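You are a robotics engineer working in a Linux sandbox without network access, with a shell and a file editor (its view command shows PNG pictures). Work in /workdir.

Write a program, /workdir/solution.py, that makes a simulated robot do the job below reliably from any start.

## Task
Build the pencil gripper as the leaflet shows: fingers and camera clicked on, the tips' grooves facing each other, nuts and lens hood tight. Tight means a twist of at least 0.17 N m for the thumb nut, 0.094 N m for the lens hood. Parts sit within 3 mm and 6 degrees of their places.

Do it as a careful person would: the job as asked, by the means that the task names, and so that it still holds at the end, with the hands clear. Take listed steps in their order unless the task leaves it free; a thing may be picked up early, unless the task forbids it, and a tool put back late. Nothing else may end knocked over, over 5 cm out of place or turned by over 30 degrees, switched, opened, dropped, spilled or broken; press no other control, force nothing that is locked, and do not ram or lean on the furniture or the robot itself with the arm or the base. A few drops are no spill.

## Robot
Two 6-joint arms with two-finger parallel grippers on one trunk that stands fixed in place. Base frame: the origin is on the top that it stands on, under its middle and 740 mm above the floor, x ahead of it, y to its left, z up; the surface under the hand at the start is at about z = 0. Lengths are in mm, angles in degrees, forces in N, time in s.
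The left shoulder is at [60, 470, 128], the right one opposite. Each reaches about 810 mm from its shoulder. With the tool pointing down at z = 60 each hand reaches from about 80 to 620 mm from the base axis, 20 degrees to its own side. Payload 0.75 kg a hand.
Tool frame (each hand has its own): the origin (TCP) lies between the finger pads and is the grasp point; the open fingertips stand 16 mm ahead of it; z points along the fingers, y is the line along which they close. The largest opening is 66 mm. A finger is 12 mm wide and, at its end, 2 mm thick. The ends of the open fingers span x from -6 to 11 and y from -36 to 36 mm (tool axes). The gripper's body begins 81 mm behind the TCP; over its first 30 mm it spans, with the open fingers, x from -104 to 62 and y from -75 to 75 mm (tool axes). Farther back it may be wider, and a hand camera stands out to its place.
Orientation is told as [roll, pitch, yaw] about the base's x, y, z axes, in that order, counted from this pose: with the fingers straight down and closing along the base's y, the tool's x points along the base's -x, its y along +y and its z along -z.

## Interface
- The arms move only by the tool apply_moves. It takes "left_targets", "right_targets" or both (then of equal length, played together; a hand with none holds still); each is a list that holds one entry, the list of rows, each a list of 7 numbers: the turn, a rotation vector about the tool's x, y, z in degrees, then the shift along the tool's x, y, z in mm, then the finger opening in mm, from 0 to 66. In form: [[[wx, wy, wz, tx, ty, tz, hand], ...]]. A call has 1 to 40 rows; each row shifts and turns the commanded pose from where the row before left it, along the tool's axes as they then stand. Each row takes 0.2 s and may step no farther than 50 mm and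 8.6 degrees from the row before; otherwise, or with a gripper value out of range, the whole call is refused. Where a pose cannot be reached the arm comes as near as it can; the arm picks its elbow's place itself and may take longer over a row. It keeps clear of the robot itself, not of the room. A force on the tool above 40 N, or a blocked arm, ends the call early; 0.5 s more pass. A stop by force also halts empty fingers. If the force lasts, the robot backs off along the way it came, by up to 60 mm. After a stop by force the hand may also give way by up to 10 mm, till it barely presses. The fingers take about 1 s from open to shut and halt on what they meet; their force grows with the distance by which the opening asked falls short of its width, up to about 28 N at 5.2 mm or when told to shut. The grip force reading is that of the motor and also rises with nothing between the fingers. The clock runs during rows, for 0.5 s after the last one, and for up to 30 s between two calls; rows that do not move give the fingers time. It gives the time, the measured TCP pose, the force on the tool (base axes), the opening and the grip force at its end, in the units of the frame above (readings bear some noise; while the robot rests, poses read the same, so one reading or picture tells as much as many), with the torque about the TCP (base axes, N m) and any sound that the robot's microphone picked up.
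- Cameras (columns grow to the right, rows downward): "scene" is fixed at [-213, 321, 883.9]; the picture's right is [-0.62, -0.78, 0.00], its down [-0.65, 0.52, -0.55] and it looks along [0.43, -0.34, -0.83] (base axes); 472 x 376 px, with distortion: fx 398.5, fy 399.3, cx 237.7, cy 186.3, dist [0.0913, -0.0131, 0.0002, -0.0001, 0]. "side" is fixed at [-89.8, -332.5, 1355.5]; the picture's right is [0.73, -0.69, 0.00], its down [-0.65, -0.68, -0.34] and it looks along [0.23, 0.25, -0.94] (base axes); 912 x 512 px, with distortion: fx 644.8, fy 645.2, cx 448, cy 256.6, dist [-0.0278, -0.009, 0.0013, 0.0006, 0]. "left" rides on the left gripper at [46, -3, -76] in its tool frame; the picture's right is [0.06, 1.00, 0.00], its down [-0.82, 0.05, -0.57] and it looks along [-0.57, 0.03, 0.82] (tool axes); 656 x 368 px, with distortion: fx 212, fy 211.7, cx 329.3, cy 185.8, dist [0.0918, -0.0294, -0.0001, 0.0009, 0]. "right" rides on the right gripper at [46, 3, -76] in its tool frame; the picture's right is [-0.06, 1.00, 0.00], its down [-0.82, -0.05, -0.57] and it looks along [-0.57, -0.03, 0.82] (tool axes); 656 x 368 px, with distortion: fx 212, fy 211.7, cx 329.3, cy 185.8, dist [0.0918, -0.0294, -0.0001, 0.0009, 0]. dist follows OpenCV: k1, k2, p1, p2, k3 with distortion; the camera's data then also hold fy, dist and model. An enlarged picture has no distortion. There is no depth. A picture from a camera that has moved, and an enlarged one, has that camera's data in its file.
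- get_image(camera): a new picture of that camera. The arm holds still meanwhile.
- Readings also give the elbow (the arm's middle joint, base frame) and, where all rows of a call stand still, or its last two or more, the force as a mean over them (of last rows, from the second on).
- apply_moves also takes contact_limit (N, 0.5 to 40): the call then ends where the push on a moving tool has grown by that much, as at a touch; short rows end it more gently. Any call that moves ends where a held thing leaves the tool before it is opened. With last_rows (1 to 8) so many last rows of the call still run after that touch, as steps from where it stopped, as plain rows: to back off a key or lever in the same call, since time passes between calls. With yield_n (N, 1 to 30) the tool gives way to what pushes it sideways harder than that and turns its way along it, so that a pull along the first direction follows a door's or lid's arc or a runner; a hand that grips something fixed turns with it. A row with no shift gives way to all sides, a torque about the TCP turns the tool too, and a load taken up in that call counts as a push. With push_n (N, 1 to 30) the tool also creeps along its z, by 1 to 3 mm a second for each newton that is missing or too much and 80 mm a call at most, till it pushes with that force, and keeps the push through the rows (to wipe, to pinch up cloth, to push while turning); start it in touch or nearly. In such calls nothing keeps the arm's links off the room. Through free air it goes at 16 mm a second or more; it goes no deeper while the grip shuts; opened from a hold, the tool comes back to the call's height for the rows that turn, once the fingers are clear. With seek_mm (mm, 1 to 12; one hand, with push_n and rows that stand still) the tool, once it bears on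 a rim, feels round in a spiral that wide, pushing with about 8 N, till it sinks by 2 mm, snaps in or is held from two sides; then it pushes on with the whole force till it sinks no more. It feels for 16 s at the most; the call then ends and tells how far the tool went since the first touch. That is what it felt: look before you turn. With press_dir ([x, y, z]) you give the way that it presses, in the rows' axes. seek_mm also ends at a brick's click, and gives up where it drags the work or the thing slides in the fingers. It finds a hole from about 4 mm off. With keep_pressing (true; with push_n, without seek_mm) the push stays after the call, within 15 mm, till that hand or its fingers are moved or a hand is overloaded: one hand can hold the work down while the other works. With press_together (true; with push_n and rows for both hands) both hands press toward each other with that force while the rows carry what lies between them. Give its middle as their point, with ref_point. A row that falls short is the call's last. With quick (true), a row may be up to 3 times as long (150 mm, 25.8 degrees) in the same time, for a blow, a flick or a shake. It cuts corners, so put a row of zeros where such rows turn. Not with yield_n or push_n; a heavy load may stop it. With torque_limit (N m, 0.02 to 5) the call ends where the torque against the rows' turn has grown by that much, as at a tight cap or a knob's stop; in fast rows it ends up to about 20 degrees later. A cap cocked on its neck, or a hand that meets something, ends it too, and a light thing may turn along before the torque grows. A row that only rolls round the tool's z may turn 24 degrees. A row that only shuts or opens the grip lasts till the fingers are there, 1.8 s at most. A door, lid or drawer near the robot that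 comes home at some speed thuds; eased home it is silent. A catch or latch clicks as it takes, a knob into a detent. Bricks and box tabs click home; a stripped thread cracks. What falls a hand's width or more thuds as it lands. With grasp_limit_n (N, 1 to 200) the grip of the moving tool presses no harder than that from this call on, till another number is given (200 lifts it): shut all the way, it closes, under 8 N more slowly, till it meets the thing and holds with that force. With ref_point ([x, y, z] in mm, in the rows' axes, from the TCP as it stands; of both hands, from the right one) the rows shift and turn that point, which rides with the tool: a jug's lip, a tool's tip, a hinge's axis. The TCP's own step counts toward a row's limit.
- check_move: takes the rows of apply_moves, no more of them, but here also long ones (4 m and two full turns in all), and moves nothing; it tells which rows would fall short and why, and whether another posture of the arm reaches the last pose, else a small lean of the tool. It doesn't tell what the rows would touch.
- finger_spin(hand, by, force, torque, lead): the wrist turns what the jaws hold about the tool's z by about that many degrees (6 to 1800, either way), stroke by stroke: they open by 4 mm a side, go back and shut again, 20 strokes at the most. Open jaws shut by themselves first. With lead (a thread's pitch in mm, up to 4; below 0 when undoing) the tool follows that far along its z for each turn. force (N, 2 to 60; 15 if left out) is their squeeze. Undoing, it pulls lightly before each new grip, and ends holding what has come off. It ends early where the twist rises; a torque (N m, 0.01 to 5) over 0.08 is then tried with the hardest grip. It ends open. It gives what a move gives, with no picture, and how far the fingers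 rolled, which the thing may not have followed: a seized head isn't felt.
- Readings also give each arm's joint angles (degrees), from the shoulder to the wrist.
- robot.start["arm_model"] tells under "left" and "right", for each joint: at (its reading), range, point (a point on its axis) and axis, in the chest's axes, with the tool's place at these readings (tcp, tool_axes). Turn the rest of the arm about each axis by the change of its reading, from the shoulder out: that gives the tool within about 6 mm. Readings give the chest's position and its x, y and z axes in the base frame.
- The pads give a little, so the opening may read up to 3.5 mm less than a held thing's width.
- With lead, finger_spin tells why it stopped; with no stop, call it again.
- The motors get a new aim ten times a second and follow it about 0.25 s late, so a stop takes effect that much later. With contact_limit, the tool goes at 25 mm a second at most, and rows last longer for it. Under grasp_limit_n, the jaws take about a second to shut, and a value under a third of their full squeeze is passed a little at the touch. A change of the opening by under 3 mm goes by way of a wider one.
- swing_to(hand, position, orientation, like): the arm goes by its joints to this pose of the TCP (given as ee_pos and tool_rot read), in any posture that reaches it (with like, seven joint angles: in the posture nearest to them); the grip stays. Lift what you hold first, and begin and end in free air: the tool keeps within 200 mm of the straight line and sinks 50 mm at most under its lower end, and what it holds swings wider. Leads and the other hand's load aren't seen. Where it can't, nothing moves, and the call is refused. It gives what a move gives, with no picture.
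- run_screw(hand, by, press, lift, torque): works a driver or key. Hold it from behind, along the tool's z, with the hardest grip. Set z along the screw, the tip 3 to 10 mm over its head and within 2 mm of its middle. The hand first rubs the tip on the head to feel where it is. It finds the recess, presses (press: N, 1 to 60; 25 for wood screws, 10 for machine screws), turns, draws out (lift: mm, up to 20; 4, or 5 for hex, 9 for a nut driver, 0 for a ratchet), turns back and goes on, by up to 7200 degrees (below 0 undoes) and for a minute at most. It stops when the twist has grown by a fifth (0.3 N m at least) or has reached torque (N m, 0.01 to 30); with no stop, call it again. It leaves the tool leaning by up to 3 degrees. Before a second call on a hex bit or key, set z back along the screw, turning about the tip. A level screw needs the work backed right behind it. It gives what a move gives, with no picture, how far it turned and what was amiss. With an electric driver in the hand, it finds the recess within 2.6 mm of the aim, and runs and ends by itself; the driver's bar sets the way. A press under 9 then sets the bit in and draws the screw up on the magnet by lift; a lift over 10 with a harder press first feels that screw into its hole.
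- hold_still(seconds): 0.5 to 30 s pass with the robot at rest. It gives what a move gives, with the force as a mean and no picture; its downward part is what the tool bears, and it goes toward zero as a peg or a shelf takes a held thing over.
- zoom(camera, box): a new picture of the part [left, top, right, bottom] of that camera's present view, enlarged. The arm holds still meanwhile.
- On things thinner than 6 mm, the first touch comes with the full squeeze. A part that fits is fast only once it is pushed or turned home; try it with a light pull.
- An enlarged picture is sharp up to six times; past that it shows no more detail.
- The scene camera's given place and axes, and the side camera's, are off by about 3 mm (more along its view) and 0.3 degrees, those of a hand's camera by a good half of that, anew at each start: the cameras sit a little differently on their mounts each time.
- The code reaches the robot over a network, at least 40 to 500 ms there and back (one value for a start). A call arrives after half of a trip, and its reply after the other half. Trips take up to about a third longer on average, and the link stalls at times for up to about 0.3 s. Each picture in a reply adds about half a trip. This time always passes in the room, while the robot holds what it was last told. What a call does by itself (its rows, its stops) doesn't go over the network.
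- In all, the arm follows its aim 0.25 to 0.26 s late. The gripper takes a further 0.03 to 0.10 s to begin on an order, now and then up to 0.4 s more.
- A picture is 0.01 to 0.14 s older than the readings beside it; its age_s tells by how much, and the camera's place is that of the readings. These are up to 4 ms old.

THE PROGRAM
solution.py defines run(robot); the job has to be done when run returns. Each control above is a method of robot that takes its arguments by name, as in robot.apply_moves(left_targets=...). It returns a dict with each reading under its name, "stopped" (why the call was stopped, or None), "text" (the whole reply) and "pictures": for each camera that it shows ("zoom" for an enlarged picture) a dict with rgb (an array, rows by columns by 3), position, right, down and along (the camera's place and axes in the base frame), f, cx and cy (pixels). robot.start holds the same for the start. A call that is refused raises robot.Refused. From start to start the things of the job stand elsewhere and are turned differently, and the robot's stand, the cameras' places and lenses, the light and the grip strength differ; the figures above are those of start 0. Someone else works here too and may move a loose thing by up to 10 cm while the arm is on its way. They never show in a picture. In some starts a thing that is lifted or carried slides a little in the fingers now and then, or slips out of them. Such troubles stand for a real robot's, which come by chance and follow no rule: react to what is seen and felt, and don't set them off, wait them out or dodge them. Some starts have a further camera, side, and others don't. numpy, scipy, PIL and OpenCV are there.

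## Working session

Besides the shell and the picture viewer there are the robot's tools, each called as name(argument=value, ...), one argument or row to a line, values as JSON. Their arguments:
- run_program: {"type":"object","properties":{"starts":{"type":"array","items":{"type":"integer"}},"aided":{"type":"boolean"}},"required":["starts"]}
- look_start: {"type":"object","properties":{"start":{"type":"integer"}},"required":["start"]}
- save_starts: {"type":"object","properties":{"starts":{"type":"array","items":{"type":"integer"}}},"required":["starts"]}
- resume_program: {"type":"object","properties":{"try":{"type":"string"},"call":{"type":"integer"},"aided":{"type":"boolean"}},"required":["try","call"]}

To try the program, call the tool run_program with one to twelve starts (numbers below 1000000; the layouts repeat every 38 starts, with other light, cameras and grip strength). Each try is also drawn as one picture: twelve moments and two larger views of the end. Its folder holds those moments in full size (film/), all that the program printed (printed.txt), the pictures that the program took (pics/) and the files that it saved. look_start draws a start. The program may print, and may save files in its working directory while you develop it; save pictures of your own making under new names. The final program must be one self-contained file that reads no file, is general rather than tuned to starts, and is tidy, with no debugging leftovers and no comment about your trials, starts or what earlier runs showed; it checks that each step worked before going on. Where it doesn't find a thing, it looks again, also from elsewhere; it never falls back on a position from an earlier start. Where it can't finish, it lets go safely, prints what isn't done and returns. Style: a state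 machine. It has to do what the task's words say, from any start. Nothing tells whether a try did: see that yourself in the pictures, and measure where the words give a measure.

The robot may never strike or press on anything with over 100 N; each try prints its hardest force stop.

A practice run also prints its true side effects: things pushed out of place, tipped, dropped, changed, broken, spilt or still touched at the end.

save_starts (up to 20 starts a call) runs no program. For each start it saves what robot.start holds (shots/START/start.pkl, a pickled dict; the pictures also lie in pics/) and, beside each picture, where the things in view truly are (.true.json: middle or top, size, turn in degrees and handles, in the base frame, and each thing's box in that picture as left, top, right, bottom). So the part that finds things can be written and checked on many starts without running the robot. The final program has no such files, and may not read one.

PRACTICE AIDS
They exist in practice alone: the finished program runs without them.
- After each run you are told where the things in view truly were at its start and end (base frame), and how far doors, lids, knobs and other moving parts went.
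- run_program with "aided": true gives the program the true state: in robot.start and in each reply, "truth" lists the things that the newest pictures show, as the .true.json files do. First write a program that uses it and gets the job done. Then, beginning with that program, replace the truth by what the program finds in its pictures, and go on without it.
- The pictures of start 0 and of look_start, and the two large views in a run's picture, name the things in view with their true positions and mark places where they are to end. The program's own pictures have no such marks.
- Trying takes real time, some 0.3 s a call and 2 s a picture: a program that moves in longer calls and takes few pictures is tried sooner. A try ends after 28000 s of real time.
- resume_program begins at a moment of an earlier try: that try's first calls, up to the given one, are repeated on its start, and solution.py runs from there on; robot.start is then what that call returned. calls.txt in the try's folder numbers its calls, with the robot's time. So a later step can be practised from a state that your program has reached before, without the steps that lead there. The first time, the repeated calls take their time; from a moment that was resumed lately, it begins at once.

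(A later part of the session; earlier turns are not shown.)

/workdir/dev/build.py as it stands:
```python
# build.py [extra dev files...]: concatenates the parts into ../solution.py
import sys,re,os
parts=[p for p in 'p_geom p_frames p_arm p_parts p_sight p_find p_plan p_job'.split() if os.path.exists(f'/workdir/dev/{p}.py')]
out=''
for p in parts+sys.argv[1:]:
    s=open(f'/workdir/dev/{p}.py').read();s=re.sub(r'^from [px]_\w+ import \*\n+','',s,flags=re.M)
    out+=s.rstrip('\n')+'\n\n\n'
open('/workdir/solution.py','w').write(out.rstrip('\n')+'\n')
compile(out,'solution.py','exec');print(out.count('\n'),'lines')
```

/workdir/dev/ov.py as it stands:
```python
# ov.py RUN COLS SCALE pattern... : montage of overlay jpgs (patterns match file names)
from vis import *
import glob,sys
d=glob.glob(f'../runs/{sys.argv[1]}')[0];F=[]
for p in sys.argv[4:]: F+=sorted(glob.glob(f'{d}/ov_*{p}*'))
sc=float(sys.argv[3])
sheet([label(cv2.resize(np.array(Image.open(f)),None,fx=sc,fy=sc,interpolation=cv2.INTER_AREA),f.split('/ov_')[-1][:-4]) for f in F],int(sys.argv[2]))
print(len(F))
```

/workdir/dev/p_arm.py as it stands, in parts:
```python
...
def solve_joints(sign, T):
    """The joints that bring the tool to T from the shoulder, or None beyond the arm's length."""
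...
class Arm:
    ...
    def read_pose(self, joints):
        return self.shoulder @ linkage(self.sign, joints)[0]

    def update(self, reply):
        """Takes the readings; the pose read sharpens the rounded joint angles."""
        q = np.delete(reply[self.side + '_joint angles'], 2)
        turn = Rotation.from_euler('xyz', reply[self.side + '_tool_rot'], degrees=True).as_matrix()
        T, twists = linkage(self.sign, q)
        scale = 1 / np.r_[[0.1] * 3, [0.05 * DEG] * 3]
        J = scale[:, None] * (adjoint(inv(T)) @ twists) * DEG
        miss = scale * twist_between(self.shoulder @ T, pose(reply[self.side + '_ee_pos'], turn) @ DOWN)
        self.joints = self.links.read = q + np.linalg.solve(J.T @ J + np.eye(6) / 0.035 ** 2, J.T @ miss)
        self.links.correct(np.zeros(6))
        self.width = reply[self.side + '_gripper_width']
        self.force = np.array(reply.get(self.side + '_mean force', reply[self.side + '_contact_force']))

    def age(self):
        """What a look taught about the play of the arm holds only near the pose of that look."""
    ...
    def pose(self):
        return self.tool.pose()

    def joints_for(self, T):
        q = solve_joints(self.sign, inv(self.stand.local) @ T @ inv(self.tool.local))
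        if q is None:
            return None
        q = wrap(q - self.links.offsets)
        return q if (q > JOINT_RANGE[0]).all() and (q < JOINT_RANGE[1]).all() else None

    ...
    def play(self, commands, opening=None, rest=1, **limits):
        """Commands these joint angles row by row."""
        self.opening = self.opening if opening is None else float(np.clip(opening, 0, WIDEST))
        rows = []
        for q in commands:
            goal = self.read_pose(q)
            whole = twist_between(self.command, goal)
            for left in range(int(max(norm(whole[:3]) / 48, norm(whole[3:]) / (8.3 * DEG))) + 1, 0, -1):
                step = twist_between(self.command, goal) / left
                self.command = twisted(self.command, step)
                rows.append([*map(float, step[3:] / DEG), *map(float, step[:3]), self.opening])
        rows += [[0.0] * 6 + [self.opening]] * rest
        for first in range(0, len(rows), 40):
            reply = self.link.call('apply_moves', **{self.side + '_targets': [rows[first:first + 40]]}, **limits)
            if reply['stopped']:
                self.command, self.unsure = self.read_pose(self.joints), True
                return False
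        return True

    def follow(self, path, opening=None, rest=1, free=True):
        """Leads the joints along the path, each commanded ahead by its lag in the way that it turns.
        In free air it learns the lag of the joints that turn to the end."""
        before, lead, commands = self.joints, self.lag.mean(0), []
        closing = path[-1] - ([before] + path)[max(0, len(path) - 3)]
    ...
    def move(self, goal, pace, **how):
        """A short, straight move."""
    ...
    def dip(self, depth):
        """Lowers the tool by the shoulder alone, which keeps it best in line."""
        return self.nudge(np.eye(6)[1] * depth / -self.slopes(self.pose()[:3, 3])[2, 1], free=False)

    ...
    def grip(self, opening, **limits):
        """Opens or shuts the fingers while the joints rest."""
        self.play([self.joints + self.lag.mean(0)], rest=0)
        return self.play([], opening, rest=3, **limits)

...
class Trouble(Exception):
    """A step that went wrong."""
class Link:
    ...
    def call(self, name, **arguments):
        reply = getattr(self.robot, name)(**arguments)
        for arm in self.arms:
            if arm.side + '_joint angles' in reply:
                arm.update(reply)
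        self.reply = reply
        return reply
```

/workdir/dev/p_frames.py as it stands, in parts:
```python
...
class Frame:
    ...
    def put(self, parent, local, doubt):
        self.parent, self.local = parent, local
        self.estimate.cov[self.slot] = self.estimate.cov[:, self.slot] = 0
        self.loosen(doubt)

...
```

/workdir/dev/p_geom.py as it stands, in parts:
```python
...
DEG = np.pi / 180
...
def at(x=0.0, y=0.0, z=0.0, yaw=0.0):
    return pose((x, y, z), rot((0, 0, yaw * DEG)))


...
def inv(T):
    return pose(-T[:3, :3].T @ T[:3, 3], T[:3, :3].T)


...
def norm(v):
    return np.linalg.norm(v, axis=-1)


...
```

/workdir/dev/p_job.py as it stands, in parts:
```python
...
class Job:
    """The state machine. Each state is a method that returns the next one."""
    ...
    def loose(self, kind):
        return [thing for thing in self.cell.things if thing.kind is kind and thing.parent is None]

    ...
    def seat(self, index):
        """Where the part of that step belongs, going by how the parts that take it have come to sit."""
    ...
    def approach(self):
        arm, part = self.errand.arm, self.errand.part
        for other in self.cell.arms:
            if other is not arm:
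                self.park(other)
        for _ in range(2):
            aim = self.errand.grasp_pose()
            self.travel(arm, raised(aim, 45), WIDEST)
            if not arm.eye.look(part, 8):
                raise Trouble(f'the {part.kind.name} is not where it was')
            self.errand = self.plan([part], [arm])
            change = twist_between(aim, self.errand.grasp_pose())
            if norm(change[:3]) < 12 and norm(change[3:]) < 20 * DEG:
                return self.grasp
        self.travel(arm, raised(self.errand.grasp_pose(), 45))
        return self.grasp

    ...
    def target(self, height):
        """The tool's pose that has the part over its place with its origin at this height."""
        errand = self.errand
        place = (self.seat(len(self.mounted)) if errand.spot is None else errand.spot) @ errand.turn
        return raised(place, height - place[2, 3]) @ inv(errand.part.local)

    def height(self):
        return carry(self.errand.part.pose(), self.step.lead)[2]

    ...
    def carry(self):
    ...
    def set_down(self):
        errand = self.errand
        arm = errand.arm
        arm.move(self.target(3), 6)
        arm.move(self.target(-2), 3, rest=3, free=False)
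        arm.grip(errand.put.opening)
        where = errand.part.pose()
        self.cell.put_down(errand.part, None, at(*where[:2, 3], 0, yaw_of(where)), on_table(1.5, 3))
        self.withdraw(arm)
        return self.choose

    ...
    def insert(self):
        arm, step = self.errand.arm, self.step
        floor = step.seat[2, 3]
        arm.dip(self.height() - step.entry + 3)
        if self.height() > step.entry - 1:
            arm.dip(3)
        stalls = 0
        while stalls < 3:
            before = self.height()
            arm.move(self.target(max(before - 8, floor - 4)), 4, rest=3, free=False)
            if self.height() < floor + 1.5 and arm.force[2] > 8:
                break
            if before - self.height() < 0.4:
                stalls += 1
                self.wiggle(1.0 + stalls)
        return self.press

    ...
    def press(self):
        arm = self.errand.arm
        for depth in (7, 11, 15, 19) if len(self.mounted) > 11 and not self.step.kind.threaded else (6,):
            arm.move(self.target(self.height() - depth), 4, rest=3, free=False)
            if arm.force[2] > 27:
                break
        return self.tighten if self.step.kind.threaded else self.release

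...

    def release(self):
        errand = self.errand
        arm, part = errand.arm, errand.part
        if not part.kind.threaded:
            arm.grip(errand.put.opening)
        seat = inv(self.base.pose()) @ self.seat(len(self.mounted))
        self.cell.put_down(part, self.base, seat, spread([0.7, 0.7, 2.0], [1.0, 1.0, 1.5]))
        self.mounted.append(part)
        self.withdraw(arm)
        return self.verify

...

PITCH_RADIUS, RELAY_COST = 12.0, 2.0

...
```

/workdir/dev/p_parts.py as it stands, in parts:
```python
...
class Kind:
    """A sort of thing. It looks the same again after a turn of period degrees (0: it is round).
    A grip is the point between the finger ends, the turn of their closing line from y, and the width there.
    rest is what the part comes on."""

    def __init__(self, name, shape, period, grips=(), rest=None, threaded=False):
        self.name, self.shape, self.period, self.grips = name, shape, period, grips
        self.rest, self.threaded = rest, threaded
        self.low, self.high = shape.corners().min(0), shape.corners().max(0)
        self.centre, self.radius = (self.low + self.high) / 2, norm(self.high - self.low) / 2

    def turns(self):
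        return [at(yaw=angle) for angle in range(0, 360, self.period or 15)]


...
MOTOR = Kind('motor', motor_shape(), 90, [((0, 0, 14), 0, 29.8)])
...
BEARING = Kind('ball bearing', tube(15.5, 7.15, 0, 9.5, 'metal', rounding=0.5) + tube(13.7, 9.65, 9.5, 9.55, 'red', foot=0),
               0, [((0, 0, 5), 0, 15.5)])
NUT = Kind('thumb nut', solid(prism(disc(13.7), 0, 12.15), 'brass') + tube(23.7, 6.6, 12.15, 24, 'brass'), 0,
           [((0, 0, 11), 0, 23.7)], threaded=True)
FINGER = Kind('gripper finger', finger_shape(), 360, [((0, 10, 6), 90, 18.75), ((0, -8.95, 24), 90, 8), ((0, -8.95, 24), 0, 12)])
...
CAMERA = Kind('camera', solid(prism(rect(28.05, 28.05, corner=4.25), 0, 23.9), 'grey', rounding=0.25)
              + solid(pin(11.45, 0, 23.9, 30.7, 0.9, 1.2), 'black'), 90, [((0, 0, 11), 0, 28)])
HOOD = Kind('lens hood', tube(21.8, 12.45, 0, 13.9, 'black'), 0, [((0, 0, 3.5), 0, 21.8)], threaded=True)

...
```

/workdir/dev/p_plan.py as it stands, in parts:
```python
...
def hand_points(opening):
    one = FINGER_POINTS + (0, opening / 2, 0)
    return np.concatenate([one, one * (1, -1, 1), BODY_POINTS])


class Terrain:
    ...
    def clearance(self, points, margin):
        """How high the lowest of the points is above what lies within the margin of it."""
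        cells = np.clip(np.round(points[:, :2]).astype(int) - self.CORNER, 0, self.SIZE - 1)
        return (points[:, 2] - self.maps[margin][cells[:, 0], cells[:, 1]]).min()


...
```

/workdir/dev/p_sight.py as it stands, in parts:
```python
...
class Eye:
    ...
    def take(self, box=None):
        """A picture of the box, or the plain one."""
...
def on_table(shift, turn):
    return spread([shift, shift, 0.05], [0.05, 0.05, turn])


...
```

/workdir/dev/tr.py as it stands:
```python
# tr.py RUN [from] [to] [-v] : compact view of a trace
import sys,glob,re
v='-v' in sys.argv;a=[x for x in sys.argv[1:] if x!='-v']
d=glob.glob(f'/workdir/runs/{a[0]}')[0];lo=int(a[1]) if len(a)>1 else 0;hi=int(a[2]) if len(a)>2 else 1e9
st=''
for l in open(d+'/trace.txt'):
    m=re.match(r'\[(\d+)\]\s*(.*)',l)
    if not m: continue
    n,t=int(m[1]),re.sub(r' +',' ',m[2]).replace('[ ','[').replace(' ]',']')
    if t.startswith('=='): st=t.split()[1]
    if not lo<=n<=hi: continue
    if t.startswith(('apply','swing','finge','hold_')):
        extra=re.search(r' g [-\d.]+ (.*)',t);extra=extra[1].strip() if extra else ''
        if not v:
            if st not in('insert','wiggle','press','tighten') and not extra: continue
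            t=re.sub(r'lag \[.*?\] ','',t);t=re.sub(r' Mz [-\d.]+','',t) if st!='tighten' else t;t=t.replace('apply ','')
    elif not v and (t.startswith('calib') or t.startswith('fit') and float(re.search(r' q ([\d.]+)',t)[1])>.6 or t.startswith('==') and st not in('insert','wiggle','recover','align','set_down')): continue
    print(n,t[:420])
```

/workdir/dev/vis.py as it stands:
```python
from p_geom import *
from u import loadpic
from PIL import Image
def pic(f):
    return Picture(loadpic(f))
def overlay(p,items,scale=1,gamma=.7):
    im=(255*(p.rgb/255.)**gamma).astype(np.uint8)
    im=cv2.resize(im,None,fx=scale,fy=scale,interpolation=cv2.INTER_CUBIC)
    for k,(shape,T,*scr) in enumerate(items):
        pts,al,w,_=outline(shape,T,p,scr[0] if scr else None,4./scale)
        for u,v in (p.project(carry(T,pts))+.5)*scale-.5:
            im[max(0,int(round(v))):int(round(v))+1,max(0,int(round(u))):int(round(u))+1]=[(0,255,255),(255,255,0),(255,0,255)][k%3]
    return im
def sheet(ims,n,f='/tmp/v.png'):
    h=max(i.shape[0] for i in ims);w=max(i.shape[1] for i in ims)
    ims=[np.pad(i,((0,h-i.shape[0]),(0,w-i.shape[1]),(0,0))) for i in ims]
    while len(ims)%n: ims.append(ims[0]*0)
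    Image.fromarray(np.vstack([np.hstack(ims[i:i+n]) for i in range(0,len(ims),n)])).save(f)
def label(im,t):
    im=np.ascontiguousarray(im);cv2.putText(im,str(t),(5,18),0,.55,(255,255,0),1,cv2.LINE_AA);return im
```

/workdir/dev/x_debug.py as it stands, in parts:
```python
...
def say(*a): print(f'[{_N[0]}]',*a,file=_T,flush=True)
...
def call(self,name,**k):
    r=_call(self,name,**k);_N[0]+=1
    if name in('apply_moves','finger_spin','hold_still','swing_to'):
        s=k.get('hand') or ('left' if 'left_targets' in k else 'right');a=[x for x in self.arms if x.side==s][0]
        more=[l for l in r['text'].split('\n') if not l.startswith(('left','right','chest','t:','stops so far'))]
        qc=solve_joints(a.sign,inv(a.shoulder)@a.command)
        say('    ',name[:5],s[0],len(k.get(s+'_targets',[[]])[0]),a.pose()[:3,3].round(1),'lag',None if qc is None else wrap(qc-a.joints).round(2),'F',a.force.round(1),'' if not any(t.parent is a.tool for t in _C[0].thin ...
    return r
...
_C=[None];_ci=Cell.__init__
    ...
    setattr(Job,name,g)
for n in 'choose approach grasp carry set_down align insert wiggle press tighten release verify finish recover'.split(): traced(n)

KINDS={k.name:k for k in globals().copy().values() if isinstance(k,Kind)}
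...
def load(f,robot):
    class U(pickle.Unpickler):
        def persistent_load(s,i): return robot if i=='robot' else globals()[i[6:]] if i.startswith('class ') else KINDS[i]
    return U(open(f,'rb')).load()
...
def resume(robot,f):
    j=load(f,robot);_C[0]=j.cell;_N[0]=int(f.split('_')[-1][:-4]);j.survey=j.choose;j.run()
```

```bash
cd /workdir/dev
cat > x_e1.py <<'E'
from x_t2 import *
def truth(r,name): return [(t['centre'],t['yaw'],t['tilt']) for t in r.get('truth',[]) if name in t['name'] and t['centre'][2]>50]
def tighten(self):
    arm=self.errand.arm;link=self.cell.link
    link.call('get_image',camera='side')
    say([t for t in link.reply['truth'] if 'nut' in t['name']])
    arm.grip(33)
    arm.dip(self.height()-84)
    arm.play([arm.joints+arm.lag.mean(0)])
    def roll(to,pace=22,**k):
        qc=solve_joints(arm.sign,inv(arm.shoulder)@arm.command);d=(to-qc[5])*arm.sign;n=int(abs(d)/pace)+1
        rows=[[0,0,d/n,0,0,0,arm.opening]]*n+[[0]*6+[arm.opening]]*2
        arm.command=arm.command@at(yaw=d)
        r=link.call('apply_moves',**{arm.side+'_targets':[rows]},**k);say('   q6 %.1f'%arm.joints[5],truth(r,'nut'),r[arm.side+'_wrist_torque']);return r
    for i in range(10):
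        arm.play([],33,rest=3);roll(-150*arm.sign)
        arm.play([],0,rest=3)
        r=roll(150*arm.sign,10,torque_limit=0.08)
        if r['stopped']: break
    arm.command=arm.read_pose(arm.joints)
    for d in [0]+[1]*12+[2]*8+[5]*6:
        r=link.call('apply_moves',**{arm.side+'_targets':[[[0,0,d,0,0,0,0]]+[[0]*7]*2]});say('   q6 %.1f'%arm.joints[5],truth(r,'nut'),r[arm.side+'_wrist_torque'])
    say(r['text'])
    arm.play([],33,rest=3)
    return None
Job.tighten=tighten
def insert(self):
    arm,step=self.errand.arm,self.step
    arm.dip(self.height()-step.entry+3)
    for i in range(2): arm.move(self.target(self.height()-5),4,rest=3,free=False)
    return self.tighten
Job.insert=insert
def run(robot):
    resume(robot,'/workdir/runs/017_start76/state_352.pkl')
E
python build.py x_debug x_t2 x_e1
```

```text
1627 lines
```

resume_program(
  try="017_start76",
  call=352,
  aided=true,
)

```text
start 76: the program ran to its end; ended at 912 s after 84 calls; force stops 0; side effects: none; picture: runs/019_start76/film.png
truly, at the start (base frame, mm): gripper motor middle [489.0, 218.0, 28.0], turned -159.0 degrees; driver board middle [349.0, 167.0, 18.0], turned -83.0 degrees; light ring middle [151.0, 64.0, 4.0], turned 135.0 degrees; motor shell middle [91.0, 262.0, 12.0], turned -96.0 degrees; jaw guide middle [217.0, 238.0, 8.0], turned -84.0 degrees; pinion middle [288.0, 73.0, 5.0], turned 64.0 degrees; slotted cover middle [320.0, 274.0, 15.0], turned -117.0 degrees; ball bearing middle [177.0, -109.0, 5.0], turned -13.0 degrees; toothed jaw middle [255.0, -281.0, 17.0], turned 113.0 degrees; grooved tip middle [129.0, -355.0, 15.0], turned 74.0 degrees; toothed jaw middle [247.0, -176.0, 17.0], turned -59.0 degrees; grooved tip middle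 [193.0, -179.0, 15.0], turned -21.0 degrees; camera post middle [168.0, -257.0, 25.0], turned 127.0 degrees; thumb nut middle [371.0, 85.0, 12.0], turned 35.0 degrees; gripper finger middle [232.0, -352.0, 26.0], turned -75.0 degrees; thumb nut middle [329.0, -391.0, 12.0], turned -74.0 degrees
truly, at the end (base frame, mm): gripper motor middle [270.0, -50.0, 56.0], turned 90.0 degrees; light ring middle [270.0, -50.0, 32.0], turned 90.0 degrees; motor shell middle [270.0, -51.0, 48.0], turned 90.0 degrees; jaw guide middle [270.0, -51.0, 68.0], turned 90.0 degrees; slotted cover middle [270.0, -50.0, 79.0], turned 90.0 degrees; ball bearing middle [271.0, -50.0, 79.0], turned 1.0 degrees; toothed jaw middle [253.0, -50.0, 82.0], turned 90.0 degrees; grooved tip middle [129.0, -355.0, 15.0], turned 74.0 degrees; toothed jaw middle [287.0, -50.0, 82.0], turned -89.0 degrees; grooved tip middle [193.0, -179.0, 15.0], turned -21.0 degrees; camera post middle [168.0, -257.0, 25.0], turned 127.0 degrees; thumb nut middle [371.0, 85.0, 12.0], turned 35.0 degrees; gripper finger middle [232.0, -352.0, 26.0], turned -75.0 degrees; thumb nut middle [270.0, -4.0, 94.0], turned -56.0 degrees; gripper finger middle [391.0, -351.0, 26.0], turned -168.0 degrees; wrist camera middle [146.0, -37.0, 16.0], turned 107.0 degrees
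```

```bash
cd /workdir/dev; python tr.py 019_start76 371 500 -v | sed -e 's/lag \[[^ ]* [^ ]* [^ ]* [^ ]* [^ ]* /l6 [/' | grep -v "apply r 3 .* g 0\.[01] $" | cut -c1-330 | awk '{ if ($2=="q6") print "     ",$2,$3,$4,$5,$6,$7; else print }' | head -120; tail -25 ../runs/019_start76/trace.txt | cut -c1-400 | tail -22
```

```text
371 apply r 5 [268.9 -4.7 115.2] l6 [0.2] F [-1.9 -2.2 13.4] h 88.1 Mz 0.02 w 23.1 g 25.1 
372 [{'name': 'thumb nut', 'centre': [371.0, 85.0, 12.0], 'size': [24.0, 23.0, 24.0], 'yaw': 35.0, 'tilt': 0, 'foot_top_z': [0.0, 24.0]}, {'name': 'thumb nut', 'centre': [270.0, -4.0, 100.0], 'size': [24.0, 23.0, 24.0], 'yaw': -27.0, 'tilt': 0, 'foot_top_z': [88.0, 112.0]}]
373 apply r 1 [268.8 -4.7 115.2] l6 [-0.08] F [0.7 2.4 3.9] h 88.1 Mz 0.02 w 23.1 g 25.0 
376 apply r 2 [269.5 -5.9 108.3] l6 [0.1] F [0.2 -0.6 0.9] h 81.2 Mz 0.02 w 32.9 g 0.0 
378 apply r 9 [269.9 -5.3 108.5] l6 [-0.22] F [1.7 4. 0.8] h 81.3 Mz 0.0 w 32.9 g 0.0 
      q6 -149.8 [([270.0, -4.0, 100.0], -27.0,
379 apply r 3 [268.8 -4.4 108.5] l6 [-0.19] F [1.1 3.8 0.3] h 81.4 Mz -0.09 w 22.8 g 25.0 
380 apply r 33 [269.8 -4.4 107.9] l6 [0.67] F [4.1 10.6 5.5] h 80.8 Mz 0.06 w 22.8 g 25.3 {'torque_limit': 0.08}
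      q6 149.3 [([270.0, -4.0, 99.0], 38.0,
382 apply r 16 [270.1 -4.6 107.9] l6 [-0.12] F [2.6 6. 1.4] h 80.8 Mz 0.0 w 32.9 g 0.1 
      q6 -149.9 [([270.0, -4.0, 99.0], 38.0,
383 apply r 3 [268.9 -4.2 108.] l6 [-0.12] F [-0.6 0.5 0.4] h 80.9 Mz 0.07 w 22.8 g 24.7 
384 apply r 33 [269.9 -3.5 107.4] l6 [0.6] F [1.8 5.5 0.3] h 80.3 Mz 0.04 w 22.0 g 24.8 {'torque_limit': 0.08}
      q6 149.4 [([270.0, -4.0, 98.0], 93.0,
386 apply r 16 [269.9 -6.2 107.8] l6 [-0.34] F [-2.1 -4.9 -2.1] h 80.7 Mz 0.01 w 33.2 g 0.1 
      q6 -149.7 [([270.0, -4.0, 98.0], 93.0,
387 apply r 3 [267.6 -5. 108.] l6 [-0.1] F [-2.4 -2.4 -0.6] h 80.9 Mz -0.06 w 22.0 g 24.5 
388 apply r 33 [269.8 -5.3 107.6] l6 [0.28] F [2.8 6.5 1.5] h 80.5 Mz 0.03 w 22.0 g 24.9 {'torque_limit': 0.08}
      q6 149.7 [([270.0, -4.0, 97.0], 162.0,
390 apply r 16 [270. -6. 107.5] l6 [-0.19] F [-0.6 -1. -1.3] h 80.4 Mz -0.03 w 33.2 g 0.1 
      q6 -149.8 [([270.0, -4.0, 97.0], 162.0,
391 apply r 3 [267.9 -4.8 107.7] l6 [-0.18] F [-1.9 -2.7 -0.6] h 80.5 Mz 0.02 w 22.0 g 25.2 
392 apply r 33 [269.7 -5.8 107.1] l6 [0.29] F [-0.5 -0.2 -0.] h 80.0 Mz 0.06 w 22.0 g 25.5 {'torque_limit': 0.08}
      q6 149.7 [([270.0, -4.0, 97.0], -126.0,
394 apply r 16 [270.4 -5.8 107.7] l6 [-0.41] F [1.3 2.2 -0.6] h 80.6 Mz -0.04 w 33.2 g 0.0 
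      q6 -149.6 [([270.0, -4.0, 97.0], -126.0,
395 apply r 3 [268.1 -4.6 108.] l6 [-0.04] F [-0.5 1.5 0.1] h 80.9 Mz -0.06 w 22.4 g 25.2 
396 apply r 33 [269.8 -5.3 107.3] l6 [0.19] F [1.8 5.2 1.1] h 80.1 Mz 0.05 w 22.0 g 25.4 {'torque_limit': 0.08}
      q6 149.8 [([270.0, -4.0, 96.0], -54.0,
397 apply r 3 [269.8 -5.4 107.5] l6 [-0.11] F [0.8 2.1 -0.5] h 80.3 Mz -0.01 w 33.2 g 0.2 
398 apply r 16 [270.3 -6. 108.2] l6 [-0.51] F [0.3 0.4 -0.3] h 81.1 Mz 0.01 w 33.2 g 0.0 
      q6 -149.5 [([270.0, -4.0, 96.0], -54.0,
399 apply r 3 [268.3 -4.6 108.2] l6 [-0.4] F [-1.2 -0.7 -0.3] h 81.0 Mz 0.02 w 22.4 g 25.4 
400 apply r 33 [269.7 -5.4 107.7] l6 [0.19] F [-0.6 -0.6 -0.] h 80.6 Mz 0.03 w 22.0 g 25.3 {'torque_limit': 0.08}
      q6 149.8 [([270.0, -4.0, 95.0], 18.0,
402 apply r 16 [270.5 -5.4 108.3] l6 [-0.41] F [0.2 0.7 -1.1] h 81.1 Mz -0.03 w 33.2 g 0.1 
      q6 -149.6 [([270.0, -4.0, 95.0], 18.0,
403 apply r 3 [269. -4. 108.] l6 [-0.42] F [2.1 6.6 1.2] h 80.9 Mz 0.02 w 22.8 g 25.8 
404 apply r 33 [269.8 -4.8 107.7] l6 [-0.02] F [-0.1 1.8 0.4] h 80.6 Mz 0.03 w 22.0 g 24.5 {'torque_limit': 0.08}
      q6 150.0 [([270.0, -4.0, 94.0], 89.0,
406 apply r 16 [270.2 -5.4 108.1] l6 [-0.42] F [1.8 4.5 0.8] h 81.0 Mz -0.02 w 33.2 g 0.0 
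      q6 -149.6 [([270.0, -4.0, 94.0], 89.0,
407 apply r 3 [268.7 -4.1 108.1] l6 [-0.43] F [1. 4.1 -0.2] h 81.0 Mz -0.04 w 22.8 g 24.9 
408 apply r 33 [269.7 -2.1 108.] l6 [175.58] F [-2.6 -4.2 0.5] h 80.8 Mz -0.09 w 22.0 g 25.0 {'torque_limit': 0.08} stopped in row 14 (right hand): the torque grew by the amount asked; the commanded pose is now the measured one
      q6 -25.6 [([270.0, -4.0, 94.0], -22.0,
409 apply r 3 [269.7 -2.1 108.] l6 [0.31] F [-2.2 -3.7 0.1] h 80.8 Mz -0.07 w 22.0 g 25.1 
      q6 -25.9 [([270.0, -4.0, 94.0], -22.0,
410 apply r 3 [269.7 -2.1 108.] l6 [-0.19] F [2.7 6.2 6.1] h 80.8 Mz 0.09 w 22.0 g 24.6 
      q6 -25.4 [([270.0, -4.0, 94.0], -23.0,
411 apply r 3 [269.7 -2.2 107.9] l6 [-1.49] F [1.6 3.2 3.6] h 80.8 Mz 0.07 w 22.0 g 25.4 
      q6 -24.1 [([270.0, -4.0, 94.0], -24.0,
412 apply r 3 [269.7 -2.1 108.] l6 [-2.1] F [3. 6.2 6.] h 80.8 Mz 0.12 w 22.0 g 24.9 
      q6 -23.5 [([270.0, -4.0, 94.0], -24.0,
413 apply r 3 [269.8 -2.1 108.] l6 [-3.02] F [-2.1 -5.2 0.] h 80.8 Mz 0.08 w 22.0 g 25.0 
      q6 -22.6 [([270.0, -4.0, 94.0], -25.0,
414 apply r 3 [269.8 -2.1 107.9] l6 [-4.3] F [-2.4 -5.7 0.7] h 80.8 Mz 0.11 w 22.0 g 25.3 
      q6 -21.3 [([270.0, -4.0, 94.0], -27.0,
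415 apply r 3 [269.8 -2.1 107.9] l6 [-5.4] F [1.4 2.8 3.5] h 80.8 Mz 0.12 w 22.0 g 24.8 
      q6 -20.2 [([270.0, -4.0, 94.0], -28.0,
416 apply r 3 [269.8 -2.2 107.9] l6 [-6.1] F [1.9 2.7 3.8] h 80.8 Mz 0.1 w 22.0 g 24.9 
      q6 -19.5 [([270.0, -4.0, 94.0], -28.0,
417 apply r 3 [269.9 -2.1 108.] l6 [-7.2] F [2.5 5.8 5.8] h 80.9 Mz 0.12 w 22.0 g 24.4 
      q6 -18.4 [([270.0, -4.0, 94.0], -29.0,
418 apply r 3 [269.9 -2.2 108.] l6 [-8.2] F [3.1 6.2 6.] h 80.8 Mz 0.1 w 22.0 g 25.2 
      q6 -17.4 [([270.0, -4.0, 94.0], -30.0,
419 apply r 3 [269.9 -2.2 108.] l6 [-9.1] F [-2.7 -6.6 0.2] h 80.8 Mz 0.12 w 22.0 g 25.2 
      q6 -16.5 [([270.0, -4.0, 94.0], -31.0,
420 apply r 3 [270. -2.2 108.] l6 [-10.09] F [2.5 5.2 5.4] h 80.8 Mz 0.09 w 22.0 g 25.5 
      q6 -15.5 [([270.0, -4.0, 94.0], -32.0,
421 apply r 3 [270. -2.2 108.] l6 [-10.99] F [-2.8 -6.6 0.4] h 80.8 Mz 0.15 w 22.0 g 24.7 
      q6 -14.6 [([270.0, -4.0, 94.0], -33.0,
422 apply r 3 [270. -2.1 108.] l6 [-13.09] F [2.7 6.1 5.8] h 80.9 Mz 0.13 w 22.0 g 25.2 
      q6 -12.5 [([270.0, -4.0, 94.0], -35.0,
423 apply r 3 [270.1 -2.2 108.] l6 [-14.79] F [-1.6 -4.2 0.2] h 80.8 Mz 0.15 w 22.0 g 25.5 
      q6 -10.8 [([270.0, -4.0, 94.0], -37.0,
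424 apply r 3 [270.1 -2.3 108.] l6 [-16.72] F [3.8 7.3 5.8] h 80.8 Mz 0.15 w 22.0 g 25.4 
      q6 -8.9 [([270.0, -4.0, 94.0], -39.0,
425 apply r 3 [270.2 -2.3 107.9] l6 [-18.81] F [1. 0.2 0.5] h 80.7 Mz 0.2 w 22.0 g 24.8 
      q6 -6.8 [([270.0, -4.0, 94.0], -41.0,
426 apply r 3 [270.2 -2.3 108.] l6 [-20.61] F [-0. -2.5 -0.1] h 80.8 Mz 0.17 w 22.0 g 25.4 
      q6 -5.0 [([270.0, -4.0, 94.0], -43.0,
427 apply r 3 [270.4 -2.4 108.2] l6 [-22.81] F [-0. -2.8 -0.1] h 81.0 Mz 0.26 w 22.0 g 25.0 
      q6 -2.8 [([270.0, -4.0, 94.0], -45.0,
428 apply r 3 [270.4 -2.4 108.2] l6 [-24.41] F [-0.5 -2.5 0.] h 81.0 Mz 0.23 w 22.0 g 25.0 
      q6 -1.2 [([270.0, -4.0, 94.0], -46.0,
429 apply r 3 [270.5 -2.4 108.2] l6 [-26.51] F [-0.2 -2.7 -0.1] h 81.0 Mz 0.25 w 22.0 g 25.5 
      q6 0.9 [([270.0, -4.0, 94.0], -48.0,
430 apply r 3 [270.6 -2.4 108.1] l6 [-31.4] F [0. -2.8 -0.2] h 81.0 Mz 0.33 w 22.4 g 24.6 
      q6 5.8 [([270.0, -4.0, 94.0], -52.0,
431 apply r 3 [270.6 -2.6 108.1] l6 [-36.4] F [-0.2 -3.1 -0.1] h 81.0 Mz 0.31 w 22.4 g 24.9 
      q6 10.8 [([270.0, -4.0, 94.0], -55.0,
432 apply r 3 [270.8 -2.5 108.1] l6 [-41.49] F [-0.1 -2.8 0.2] h 81.0 Mz 0.28 w 22.8 g 25.0 
      q6 15.9 [([270.0, -4.0, 94.0], -55.0,
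433 apply r 3 [270.8 -2.6 107.9] l6 [-46.79] F [-0.5 -3.6 -0.2] h 80.8 Mz 0.24 w 23.1 g 25.3 
      q6 21.2 [([270.0, -4.0, 94.0], -55.0,
434 apply r 3 [270.9 -2.7 107.9] l6 [-51.58] F [-0.4 -3.6 -0.2] h 80.8 Mz 0.18 w 23.1 g 24.9 
      q6 26.0 [([270.0, -4.0, 94.0], -56.0,
435 apply r 3 [271.1 -2.7 108.1] l6 [-56.88] F [-0.6 -2.9 -0.3] h 80.9 Mz 0.17 w 22.8 g 25.6 
      q6 31.3 [([270.0, -4.0, 94.0], -56.0,
435 t: 910.3
left_ee_pos: [337.7, 442.1, 198.9]
left_tool_rot: [1.5, -1.9, 1.0]
left_contact_force: [0.8, 0.5, -0.4]
left_mean force: [0.0, -0.09, -0.32]
left_wrist_torque: [0.02, 0.02, 0.01]
left_gripper_width: 64.0
left_grasp_force: 0.0
left_joint angles: [7.0, -15.9, 0.0, 112.5, -1.8, 81.8, 8.2]
left_elbow: [34.9, 473.1, 432.9]
right_ee_pos: [272.8, -4.2, 107.1]
right_tool_rot: [-0.5, -0.1, 34.4]
right_contact_force: [-0.2, -3.2, 0.1]
right_mean force: [-0.65, -2.91, -0.3]
right_wrist_torque: [0.15, -0.15, 0.17]
right_gripper_width: 22.8
right_grasp_force: 25.6
right_joint angles: [65.6, 33.6, 0.0, 63.7, -0.5, 82.9, 31.3]
right_elbow: [148.9, -274.0, 344.9]
right joints allow a turn about the tool's z of: [140.0, -200.0]
chest position: [0.1, 0.1, 127.9]
chest axes: [[1.0, 0.0, 0.0], [0.0, 1.0, 0.0], [0.0, 0.0, 1.0]]
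[436]      apply r 3 [270.5  -2.5 108.1] lag [  0.17   0.02  -0.01  -0.18  -0.01 -57.2 ] F [-0.7 -2.  -1. ] h 80.9 Mz 0.01 w 32.9 g 0.1 
```

```bash
cd /workdir/dev
python - <<'E'
import re
s=open('p_arm.py').read()
s=s.replace("""        self.force = np.array(reply.get(self.side + '_mean force', reply[self.side + '_contact_force']))
""","""        self.force = np.array(reply.get(self.side + '_mean force', reply[self.side + '_contact_force']))
        self.twist = reply[self.side + '_wrist_torque'][2]
""")
s=s.replace("""                rows.append([*map(float, step[3:] / DEG), *map(float, step[:3]), self.opening])
        rows += [[0.0] * 6 + [self.opening]] * rest
        for first""","""                rows.append([*map(float, step[3:] / DEG), *map(float, step[:3]), self.opening])
        return self.send(rows, rest, **limits)

    def roll(self, to, pace, **limits):
        \"\"\"Turns the last joint to this angle, by so many degrees a row; the others keep their command.\"\"\"
        angle = float(to - self.joints[5]) * self.sign
        count = int(abs(angle) / pace) + 1
        self.command = self.command @ at(yaw=angle)
        return self.send([[0.0, 0.0, angle / count, 0.0, 0.0, 0.0, self.opening]] * count, 1, **limits)

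    def send(self, rows, rest, **limits):
        rows = rows + [[0.0] * 6 + [self.opening]] * rest
        for first""")
open('p_arm.py','w').write(s)

s=open('p_parts.py').read()
s=s.replace("rest=None, threaded=False):","rest=None, tight=0.0):").replace("self.rest, self.threaded = rest, threaded","self.rest, self.tight, self.threaded = rest, tight, tight > 0")
s=s.replace("23.7)], threaded=True)","23.7)], tight=0.17)").replace("21.8)], threaded=True)","21.8)], tight=0.094)")
s=s.replace('    rest is what the part comes on."""','    rest is what the part comes on; tight is the twist in N m that a threaded part needs."""')
open('p_parts.py','w').write(s)

s=open('p_job.py').read()
a=s.index("    def tighten(self):");b=s.index("    def release(self):")
s=s[:a]+'''    def roll_range(self):
        """From where to where the last joint may turn with the open fingers clear, in the sense that tightens."""
        arm, terrain, tool = self.errand.arm, self.terrain(), self.target(self.step.seat[2, 3])
        here, points = arm.joints_for(tool)[5], hand_points(self.errand.hold.width + 8)
        for margin in (4, 1):
            ends = []
            for way in (-arm.sign, arm.sign):
                angle = here
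                while abs(angle + 5 * way) < 160 and terrain.clearance(carry(tool @ at(yaw=arm.sign * (angle + 5 * way - here)), points), margin) > -1:
                    angle += 5 * way
                ends.append(angle)
            if abs(ends[1] - ends[0]) >= 45:
                break
        return ends

    def screw(self):
        """Runs the part down its thread, stroke by stroke, till the twist rises."""
        arm, step = self.errand.arm, self.step
        first, last = self.strokes = self.roll_range()
        arm.grip(0)
        arm.roll(last, 10, torque_limit=0.08)
        arm.grip(self.errand.hold.width + 8)
        arm.move(self.target(step.seat[2, 3] + 1), 4, rest=2, free=False) if False else arm.dip(self.height() - step.seat[2, 3] - 1)
        arm.grip(self.errand.hold.width + 8)
        for _ in range(int(12 * 360 / abs(last - first)) + 1):
            self.regrip(first)
            if not arm.roll(last, 10, torque_limit=0.08):
                return self.tighten
        raise Trouble(f'the {step.kind.name} does not come tight')

    def regrip(self, angle):
        arm, width = self.errand.arm, self.errand.hold.width
        arm.play([], width + 8, rest=3)
        arm.roll(angle, 22)
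        arm.play([], 0, rest=3)
        if arm.width < width - 4.5:
            raise Trouble(f'the fingers missed the {self.step.kind.name}')

    def tighten(self):
        """Turns on in small steps till the twist is well over what is asked, or as high as the fingers can give."""
        arm, (first, last) = self.errand.arm, self.strokes
        aim, twists = 1.45 * self.step.kind.tight + WRIST_FRICTION, [0.0]
        self.regrip(first)
        for angle in np.linspace(first, first + arm.sign * min(80, abs(last - first)), 25)[1:]:
            arm.roll(angle, 4)
            twists.append(arm.twist)
            if np.mean(twists[-2:]) > aim:
                break
        self.twists = twists
        return self.release

'''+s[b:]
s=s.replace("return self.tighten if self.step.kind.threaded else self.release","return self.screw if self.step.kind.threaded else self.release")
s=s.replace("""        if not part.kind.threaded:
            arm.grip(errand.put.opening)
        seat""","""        arm.grip(errand.put.opening)
        seat""")
s=s.replace("PITCH_RADIUS, RELAY_COST = 12.0, 2.0","PITCH_RADIUS, RELAY_COST, WRIST_FRICTION = 12.0, 2.0, 0.05")
s=s.replace("""        floor = step.seat[2, 3]
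        arm.dip(self.height() - step.entry + 3)""","""        floor = step.seat[2, 3] + {NUT: 6, BEARING: 3.5, HOOD: 4}.get(step.kind, 0)
        arm.dip(self.height() - step.entry + 3)""")
open('p_job.py','w').write(s)
s=open('x_debug.py').read()
s=s.replace("wiggle press tighten release","wiggle press screw tighten release")
s=s.replace("'stops so far'))]","'stops so far','chest'))]")
open('x_debug.py','w').write(s)
s=open('tr.py').read()
s=s.replace("'press','tighten')","'press','tighten','screw')").replace("if st!='tighten'","if st not in('tighten','screw')")
open('tr.py','w').write(s)
E
cat > x_e2.py <<'E'
from x_t2 import *
NAMES={'gripper motor':MOTOR,'wrist camera':CAMERA}
def refresh(self,r):
    for t in r.get('truth',[]):
        k=NAMES.get(t['name']) or KINDS.get(t['name'])
        if k is None or t['foot_top_z'][0]>20: continue
        L=self.loose(k)
        if not L: continue
        p=min(L,key=lambda p:norm(carry(p.pose(),k.centre)[:2]-t['centre'][:2]));d=norm(carry(p.pose(),k.centre)[:2]-t['centre'][:2])
        if 5<d<130:
            say('TRUTH moved',t);p.put(None,at(*t['centre'][:2],0,t['yaw'])@at(*-k.centre[:2]),on_table(1,2))
_v=Job.verify
def verify(self):
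    n=_v(self);say('TRUTH',[(t['name'],t['centre'],t['yaw'],t['tilt'],t['foot_top_z']) for t in self.cell.link.reply.get('truth',[]) if t['foot_top_z'][0]>20][-4:])
    self.cell.link.call('get_image',camera='side');refresh(self,self.cell.link.reply);return n
Job.verify=verify
_n=[0]
def recover(self,trouble):
    say('TROUBLE',trouble);_n[0]+=1
    if 'not where' in str(trouble) and _n[0]<4:
        refresh(self,self.cell.link.reply);self.errand.arm.eye.take();refresh(self,self.cell.link.reply);self.cell.link.call('get_image',camera='side');refresh(self,self.cell.link.reply);return self.choose
Job.recover=recover
def resume(robot,f):
    j=load(f,robot);_C[0]=j.cell;_N[0]=int(f.split('_')[-1][:-4]);j.survey=j.choose;j.run()
def run(robot):
    resume(robot,'/workdir/runs/017_start76/state_352.pkl')
E
python build.py x_debug x_t2 x_e2
```

```text
1670 lines
```

resume_program(
  try="017_start76",
  call=352,
  aided=true,
)

```text
start 76: the program ran to its end; ended at 916 s after 90 calls; force stops 0; side effects: none; picture: runs/020_start76/film.png
truly, at the start (base frame, mm): gripper motor middle [489.0, 218.0, 28.0], turned -159.0 degrees; driver board middle [349.0, 167.0, 18.0], turned -83.0 degrees; light ring middle [151.0, 64.0, 4.0], turned 135.0 degrees; motor shell middle [91.0, 262.0, 12.0], turned -96.0 degrees; jaw guide middle [217.0, 238.0, 8.0], turned -84.0 degrees; pinion middle [288.0, 73.0, 5.0], turned 64.0 degrees; slotted cover middle [320.0, 274.0, 15.0], turned -117.0 degrees; ball bearing middle [177.0, -109.0, 5.0], turned -13.0 degrees; toothed jaw middle [255.0, -281.0, 17.0], turned 113.0 degrees; grooved tip middle [129.0, -355.0, 15.0], turned 74.0 degrees; toothed jaw middle [247.0, -176.0, 17.0], turned -59.0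 degrees; grooved tip middle [193.0, -179.0, 15.0], turned -21.0 degrees; camera post middle [168.0, -257.0, 25.0], turned 127.0 degrees; thumb nut middle [371.0, 85.0, 12.0], turned 35.0 degrees; gripper finger middle [232.0, -352.0, 26.0], turned -75.0 degrees; thumb nut middle [329.0, -391.0, 12.0], turned -74.0 degrees
truly, at the end (base frame, mm): light ring middle [270.0, -50.0, 32.0], turned 90.0 degrees; motor shell middle [270.0, -51.0, 48.0], turned 90.0 degrees; jaw guide middle [270.0, -51.0, 68.0], turned 90.0 degrees; slotted cover middle [270.0, -50.0, 79.0], turned 90.0 degrees; ball bearing middle [271.0, -50.0, 79.0], turned 1.0 degrees; toothed jaw middle [253.0, -50.0, 82.0], turned 90.0 degrees; grooved tip middle [129.0, -355.0, 15.0], turned 74.0 degrees; toothed jaw middle [287.0, -50.0, 82.0], turned -89.0 degrees; grooved tip middle [193.0, -179.0, 15.0], turned -21.0 degrees; camera post middle [168.0, -257.0, 25.0], turned 127.0 degrees; thumb nut middle [276.0, 124.0, 11.0], turned 75.0 degrees; gripper finger middle [232.0, -352.0, 26.0], turned -75.0 degrees; thumb nut middle [270.0, -4.0, 94.0], turned -53.0 degrees; gripper finger middle [391.0, -351.0, 26.0], turned -168.0 degrees; wrist camera middle [146.0, -37.0, 16.0], turned 107.0 degrees; lens hood middle [395.0, -30.0, 7.0], turned 60.0 degrees
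```

```bash
cd /workdir/dev; python tr.py 020_start76 368 500 | sed -e 's/F \[.*\] h/h/' | cut -c1-250 | tail -75
```

```text
368 == insert 10 cpu 2
368 part vs seat [0.44 -0.02 14.89 0.64 -0.03 -0.03] in hand [0.58 0.18 -0.07 0.17 0.18 -0.04]
369 r 3 [270.4 -4.6 117.5] h 90.4 w 23.1 g 25.0 
370 r 6 [269.6 -4.6 115.1] h 88.0 w 23.1 g 25.2 
371 r 5 [269.6 -4.7 115.] h 88.0 w 23.1 g 25.1 
371 part vs seat [0.27 -0.07 5.98 0.31 -0.32 -0.09] in hand [0.58 0.18 -0.07 0.17 0.18 -0.04]
372 r 5 [269.7 -4.6 115.] h 87.9 w 23.1 g 24.8 
373 r 1 [269.7 -4.6 115.] h 87.9 Mz 0.0 w 23.1 g 25.4 
374 r 3 [269.7 -4.7 115.] h 88.0 Mz -0.02 w 23.1 g 24.8 
375 r 18 [270. -3.2 114.6] h 87.5 Mz 0.04 w 23.1 g 25.0 {'torque_limit': 0.08}
376 r 1 [269.9 -3.3 114.5] h 87.4 Mz -0.03 w 23.1 g 24.9 
377 r 3 [270.3 -2.8 114.4] h 87.3 Mz -0.02 w 31.8 g 0.0 
378 r 3 [270.1 -4. 109.3] h 82.2 Mz 0.0 w 31.8 g 0.1 
379 r 1 [270.2 -4.2 107.2] h 80.2 Mz -0.01 w 31.8 g 0.1 
380 r 3 [270.2 -4.4 107.] h 80.0 Mz -0.01 w 31.8 g 0.0 
381 r 3 [270.2 -4.6 106.9] h 79.8 Mz 0.0 w 31.8 g 0.1 
382 r 16 [270.5 -4.8 107.2] h 80.1 Mz -0.03 w 31.8 g 0.1 
383 r 3 [269.3 -4.4 107.5] h 80.5 Mz 0.02 w 22.4 g 25.4 
384 r 33 [269.9 -4.5 107.2] h 80.1 Mz 0.06 w 22.0 g 25.0 {'torque_limit': 0.08}
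385 r 3 [270. -4.6 107.4] h 80.4 Mz 0.03 w 31.8 g 0.1 
386 r 16 [270. -4.6 107.7] h 80.6 Mz -0.02 w 31.8 g 0.1 
387 r 3 [269.6 -4.2 107.7] h 80.6 Mz 0.0 w 22.8 g 24.8 
388 r 33 [270. -4.1 107.2] h 80.1 Mz 0.03 w 22.4 g 24.9 {'torque_limit': 0.08}
389 r 3 [270. -4.2 107.3] h 80.2 Mz 0.01 w 31.5 g 0.1 
390 r 16 [270.8 -4.7 107.5] h 80.5 Mz -0.04 w 31.5 g 0.1 
391 r 3 [269.7 -4. 107.5] h 80.4 Mz 0.05 w 22.8 g 25.6 
392 r 33 [269.9 -4. 107.] h 79.9 Mz 0.06 w 22.8 g 25.2 {'torque_limit': 0.08}
393 r 3 [270.1 -4.1 107.1] h 80.0 Mz 0.02 w 31.8 g 0.0 
394 r 16 [269.8 -5.1 107.7] h 80.7 Mz -0.06 w 31.8 g 0.0 
395 r 3 [268.8 -4.6 107.9] h 80.9 Mz -0.03 w 22.0 g 24.5 
396 r 33 [269.6 -5. 107.4] h 80.3 Mz 0.05 w 22.0 g 25.0 {'torque_limit': 0.08}
397 r 3 [269.7 -4.9 107.7] h 80.6 Mz 0.03 w 31.1 g 0.1 
398 r 16 [270.4 -4.7 108.4] h 81.3 Mz -0.03 w 31.1 g 0.0 
399 r 3 [269.8 -3.9 108.4] h 81.3 Mz -0.01 w 22.8 g 25.2 
400 r 33 [269.9 -3.9 107.9] h 80.8 Mz 0.03 w 22.8 g 25.3 {'torque_limit': 0.08}
401 r 3 [270.1 -3.8 108.1] h 81.0 Mz 0.0 w 31.8 g 0.0 
402 r 16 [270.5 -4.9 108.1] h 81.1 Mz 0.01 w 31.8 g 0.0 
403 r 3 [269.3 -4.2 108.1] h 81.0 Mz 0.02 w 23.1 g 24.6 
404 r 33 [269.8 -4.4 107.4] h 80.3 Mz 0.0 w 23.1 g 25.5 {'torque_limit': 0.08}
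405 r 3 [270. -4.3 107.6] h 80.6 Mz 0.0 w 31.8 g 0.0 
406 r 16 [270.6 -4.7 107.9] h 80.8 Mz -0.02 w 31.8 g 0.0 
407 r 3 [269.5 -4.1 107.9] h 80.8 Mz -0.04 w 22.0 g 24.9 
408 r 33 [270.1 -3.5 107.6] h 80.5 Mz -0.13 w 22.0 g 25.1 {'torque_limit': 0.08} stopped in row 15 (right hand): the torque grew by the amount asked; the commanded pose is now the measured one
409 r 3 [270.6 -3.7 107.7] h 80.6 Mz -0.02 w 32.2 g 0.1 
410 r 8 [270.7 -2.9 108.2] h 81.2 Mz -0.02 w 32.2 g 0.0 
411 r 3 [270.9 -3.1 108.2] h 81.2 Mz -0.01 w 22.8 g 25.1 
412 r 2 [270.9 -3.1 108.2] h 81.2 Mz 0.11 w 22.8 g 24.5 
413 r 3 [271. -3.1 108.2] h 81.2 Mz 0.17 w 22.8 g 25.5 
414 r 2 [271. -3.2 108.2] h 81.2 Mz 0.15 w 22.8 g 24.7 
415 r 2 [271.1 -3.2 108.2] h 81.2 Mz 0.14 w 22.8 g 25.4 
416 r 2 [271.2 -3.4 108.2] h 81.1 Mz 0.19 w 22.8 g 24.8 
417 r 2 [271.2 -3.4 108.2] h 81.1 Mz 0.23 w 22.8 g 25.5 
418 r 2 [271.3 -3.4 108.2] h 81.1 Mz 0.27 w 22.8 g 24.8 
419 r 2 [271.5 -3.5 108.2] h 81.1 Mz 0.33 w 22.8 g 25.0 
419 part vs seat [1.35 -0.37 -0.92 -0.65 -0.33 127.73] in hand [0.58 0.18 -0.07 0.17 0.18 -0.04]
425 MOUNTED thumb nut [-0.27 0.01 -0.46 0.4 0.07 0.58] base [269.99 -50.05 -0.] -89.77
425 TRUTH [('ball bearing', [271.0, -50.0, 79.0], 1.0, 0, [75.0, 84.0]), ('toothed jaw', [253.0, -50.0, 82.0], 90.0, 0, [65.0, 99.0]), ('toothed jaw', [287.0, -50.0, 82.0], -89.0, 0, [65.0, 99.0]), ('thumb nut', [270.0, -4.0, 94.0], -53.0, 0, [82.0, 
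430 fit left thumb nut q 0.01 n 229 f 1031 moved [4.75 4.92 -0.28 -0.12 0.06 -0.11] 0.0s
430 TROUBLE the thumb nut is not where it was
430 TRUTH moved {'name': 'thumb nut', 'centre': [276.0, 124.0, 11.0], 'size': [24.0, 23.0, 24.0], 'yaw': 75.0, 'tilt': 90, 'foot_top_z': [-5.0, 28.0]}
434 fit left thumb nut q 0.28 n 230 f 1024 moved [2.22 -0.49 -1.54 0.78 0.78 1.81] 0.0s
434 TROUBLE the thumb nut is not where it was
438 fit left thumb nut q 0.28 n 225 f 1033 moved [2.3 -0.93 -2.92 0.74 0.56 1.97] 0.0s
438 TROUBLE the thumb nut is not where it was
442 fit left thumb nut q 0.30 n 228 f 1038 moved [2.35 -0.21 -0.71 0.58 1. -0.38] 0.0s
442 TROUBLE the thumb nut is not where it was
```

```bash
cd /workdir/dev; python tr.py 020_start76 425 431 -v | cut -c1-220; python ov.py 020_start76 2 0.8 0430 0434; grep -n "" ../runs/020_start76/calls.txt | sed -n 424,432p | cut -c1-200
```

```text
425 fit right base q 0.78 n 89 f 745 moved [0.31 0.42 0.03 0.15 -0.05 0.02] 0.1s
425 fit right thumb nut q 0.79 n 225 f 745 moved [-0.31 -0.09 -0.93 0.62 0.17 0.72] 0.2s
425 MOUNTED thumb nut [-0.27 0.01 -0.46 0.4 0.07 0.58] base [269.99 -50.05 -0.] -89.77
425 calib right [-0.11 -0.22 0.16 0.67 -0.46 5.79] [-0.77 -0.19 -0.59 0.03 -0.07 -0.01] [-1.27 -0.83 -2.15 -0.13 -0.16 0.03] [-0.03 -0.07 0. 0.02 -0.02 0.01]
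425 TRUTH [('ball bearing', [271.0, -50.0, 79.0], 1.0, 0, [75.0, 84.0]), ('toothed jaw', [253.0, -50.0, 82.0], 90.0, 0, [65.0, 99.0]), ('toothed jaw', [287.0, -50.0, 82.0], -89.0, 0, [65.0, 99.0]), ('thumb nut', [270.0, 
426 == choose 11 cpu 3
426 == approach 11 cpu 3
427 apply r 40 [337.1 -440. 194.1] lag [-0.38 -1.52 0.26 0.13 0.1 -0.13] F [8. 1.2 1.8] Mz 0.01 w 65.8 g 0.0 
428 apply r 2 [336.8 -440.2 193.9] lag [-0.36 -1.5 0.2 0.15 0.08 -0.12] F [7.2 1.7 1.8] Mz 0.01 w 65.8 g 0.0 
429 apply l 23 [371.6 85.4 72.2] lag [0.22 -0.29 -1.06 -0.01 0.41 -0.28] F [-5.5 7.9 -0.2] Mz 0.01 w 64.0 g 0.0 
430 fit left thumb nut q 0.01 n 229 f 1031 moved [4.75 4.92 -0.28 -0.12 0.06 -0.11] 0.0s
430 TROUBLE the thumb nut is not where it was
430 TRUTH moved {'name': 'thumb nut', 'centre': [276.0, 124.0, 11.0], 'size': [24.0, 23.0, 24.0], 'yaw': 75.0, 'tilt': 90, 'foot_top_z': [-5.0, 28.0]}
2
424:424 887.9 s apply_moves
425:425 888.2 s zoom
426:426 889.0 s get_image
427:427 898.4 s apply_moves
428:428 899.6 s apply_moves
429:429 905.1 s apply_moves
430:430 905.3 s zoom
431:431 905.8 s get_image
432:432 906.2 s get_image
```

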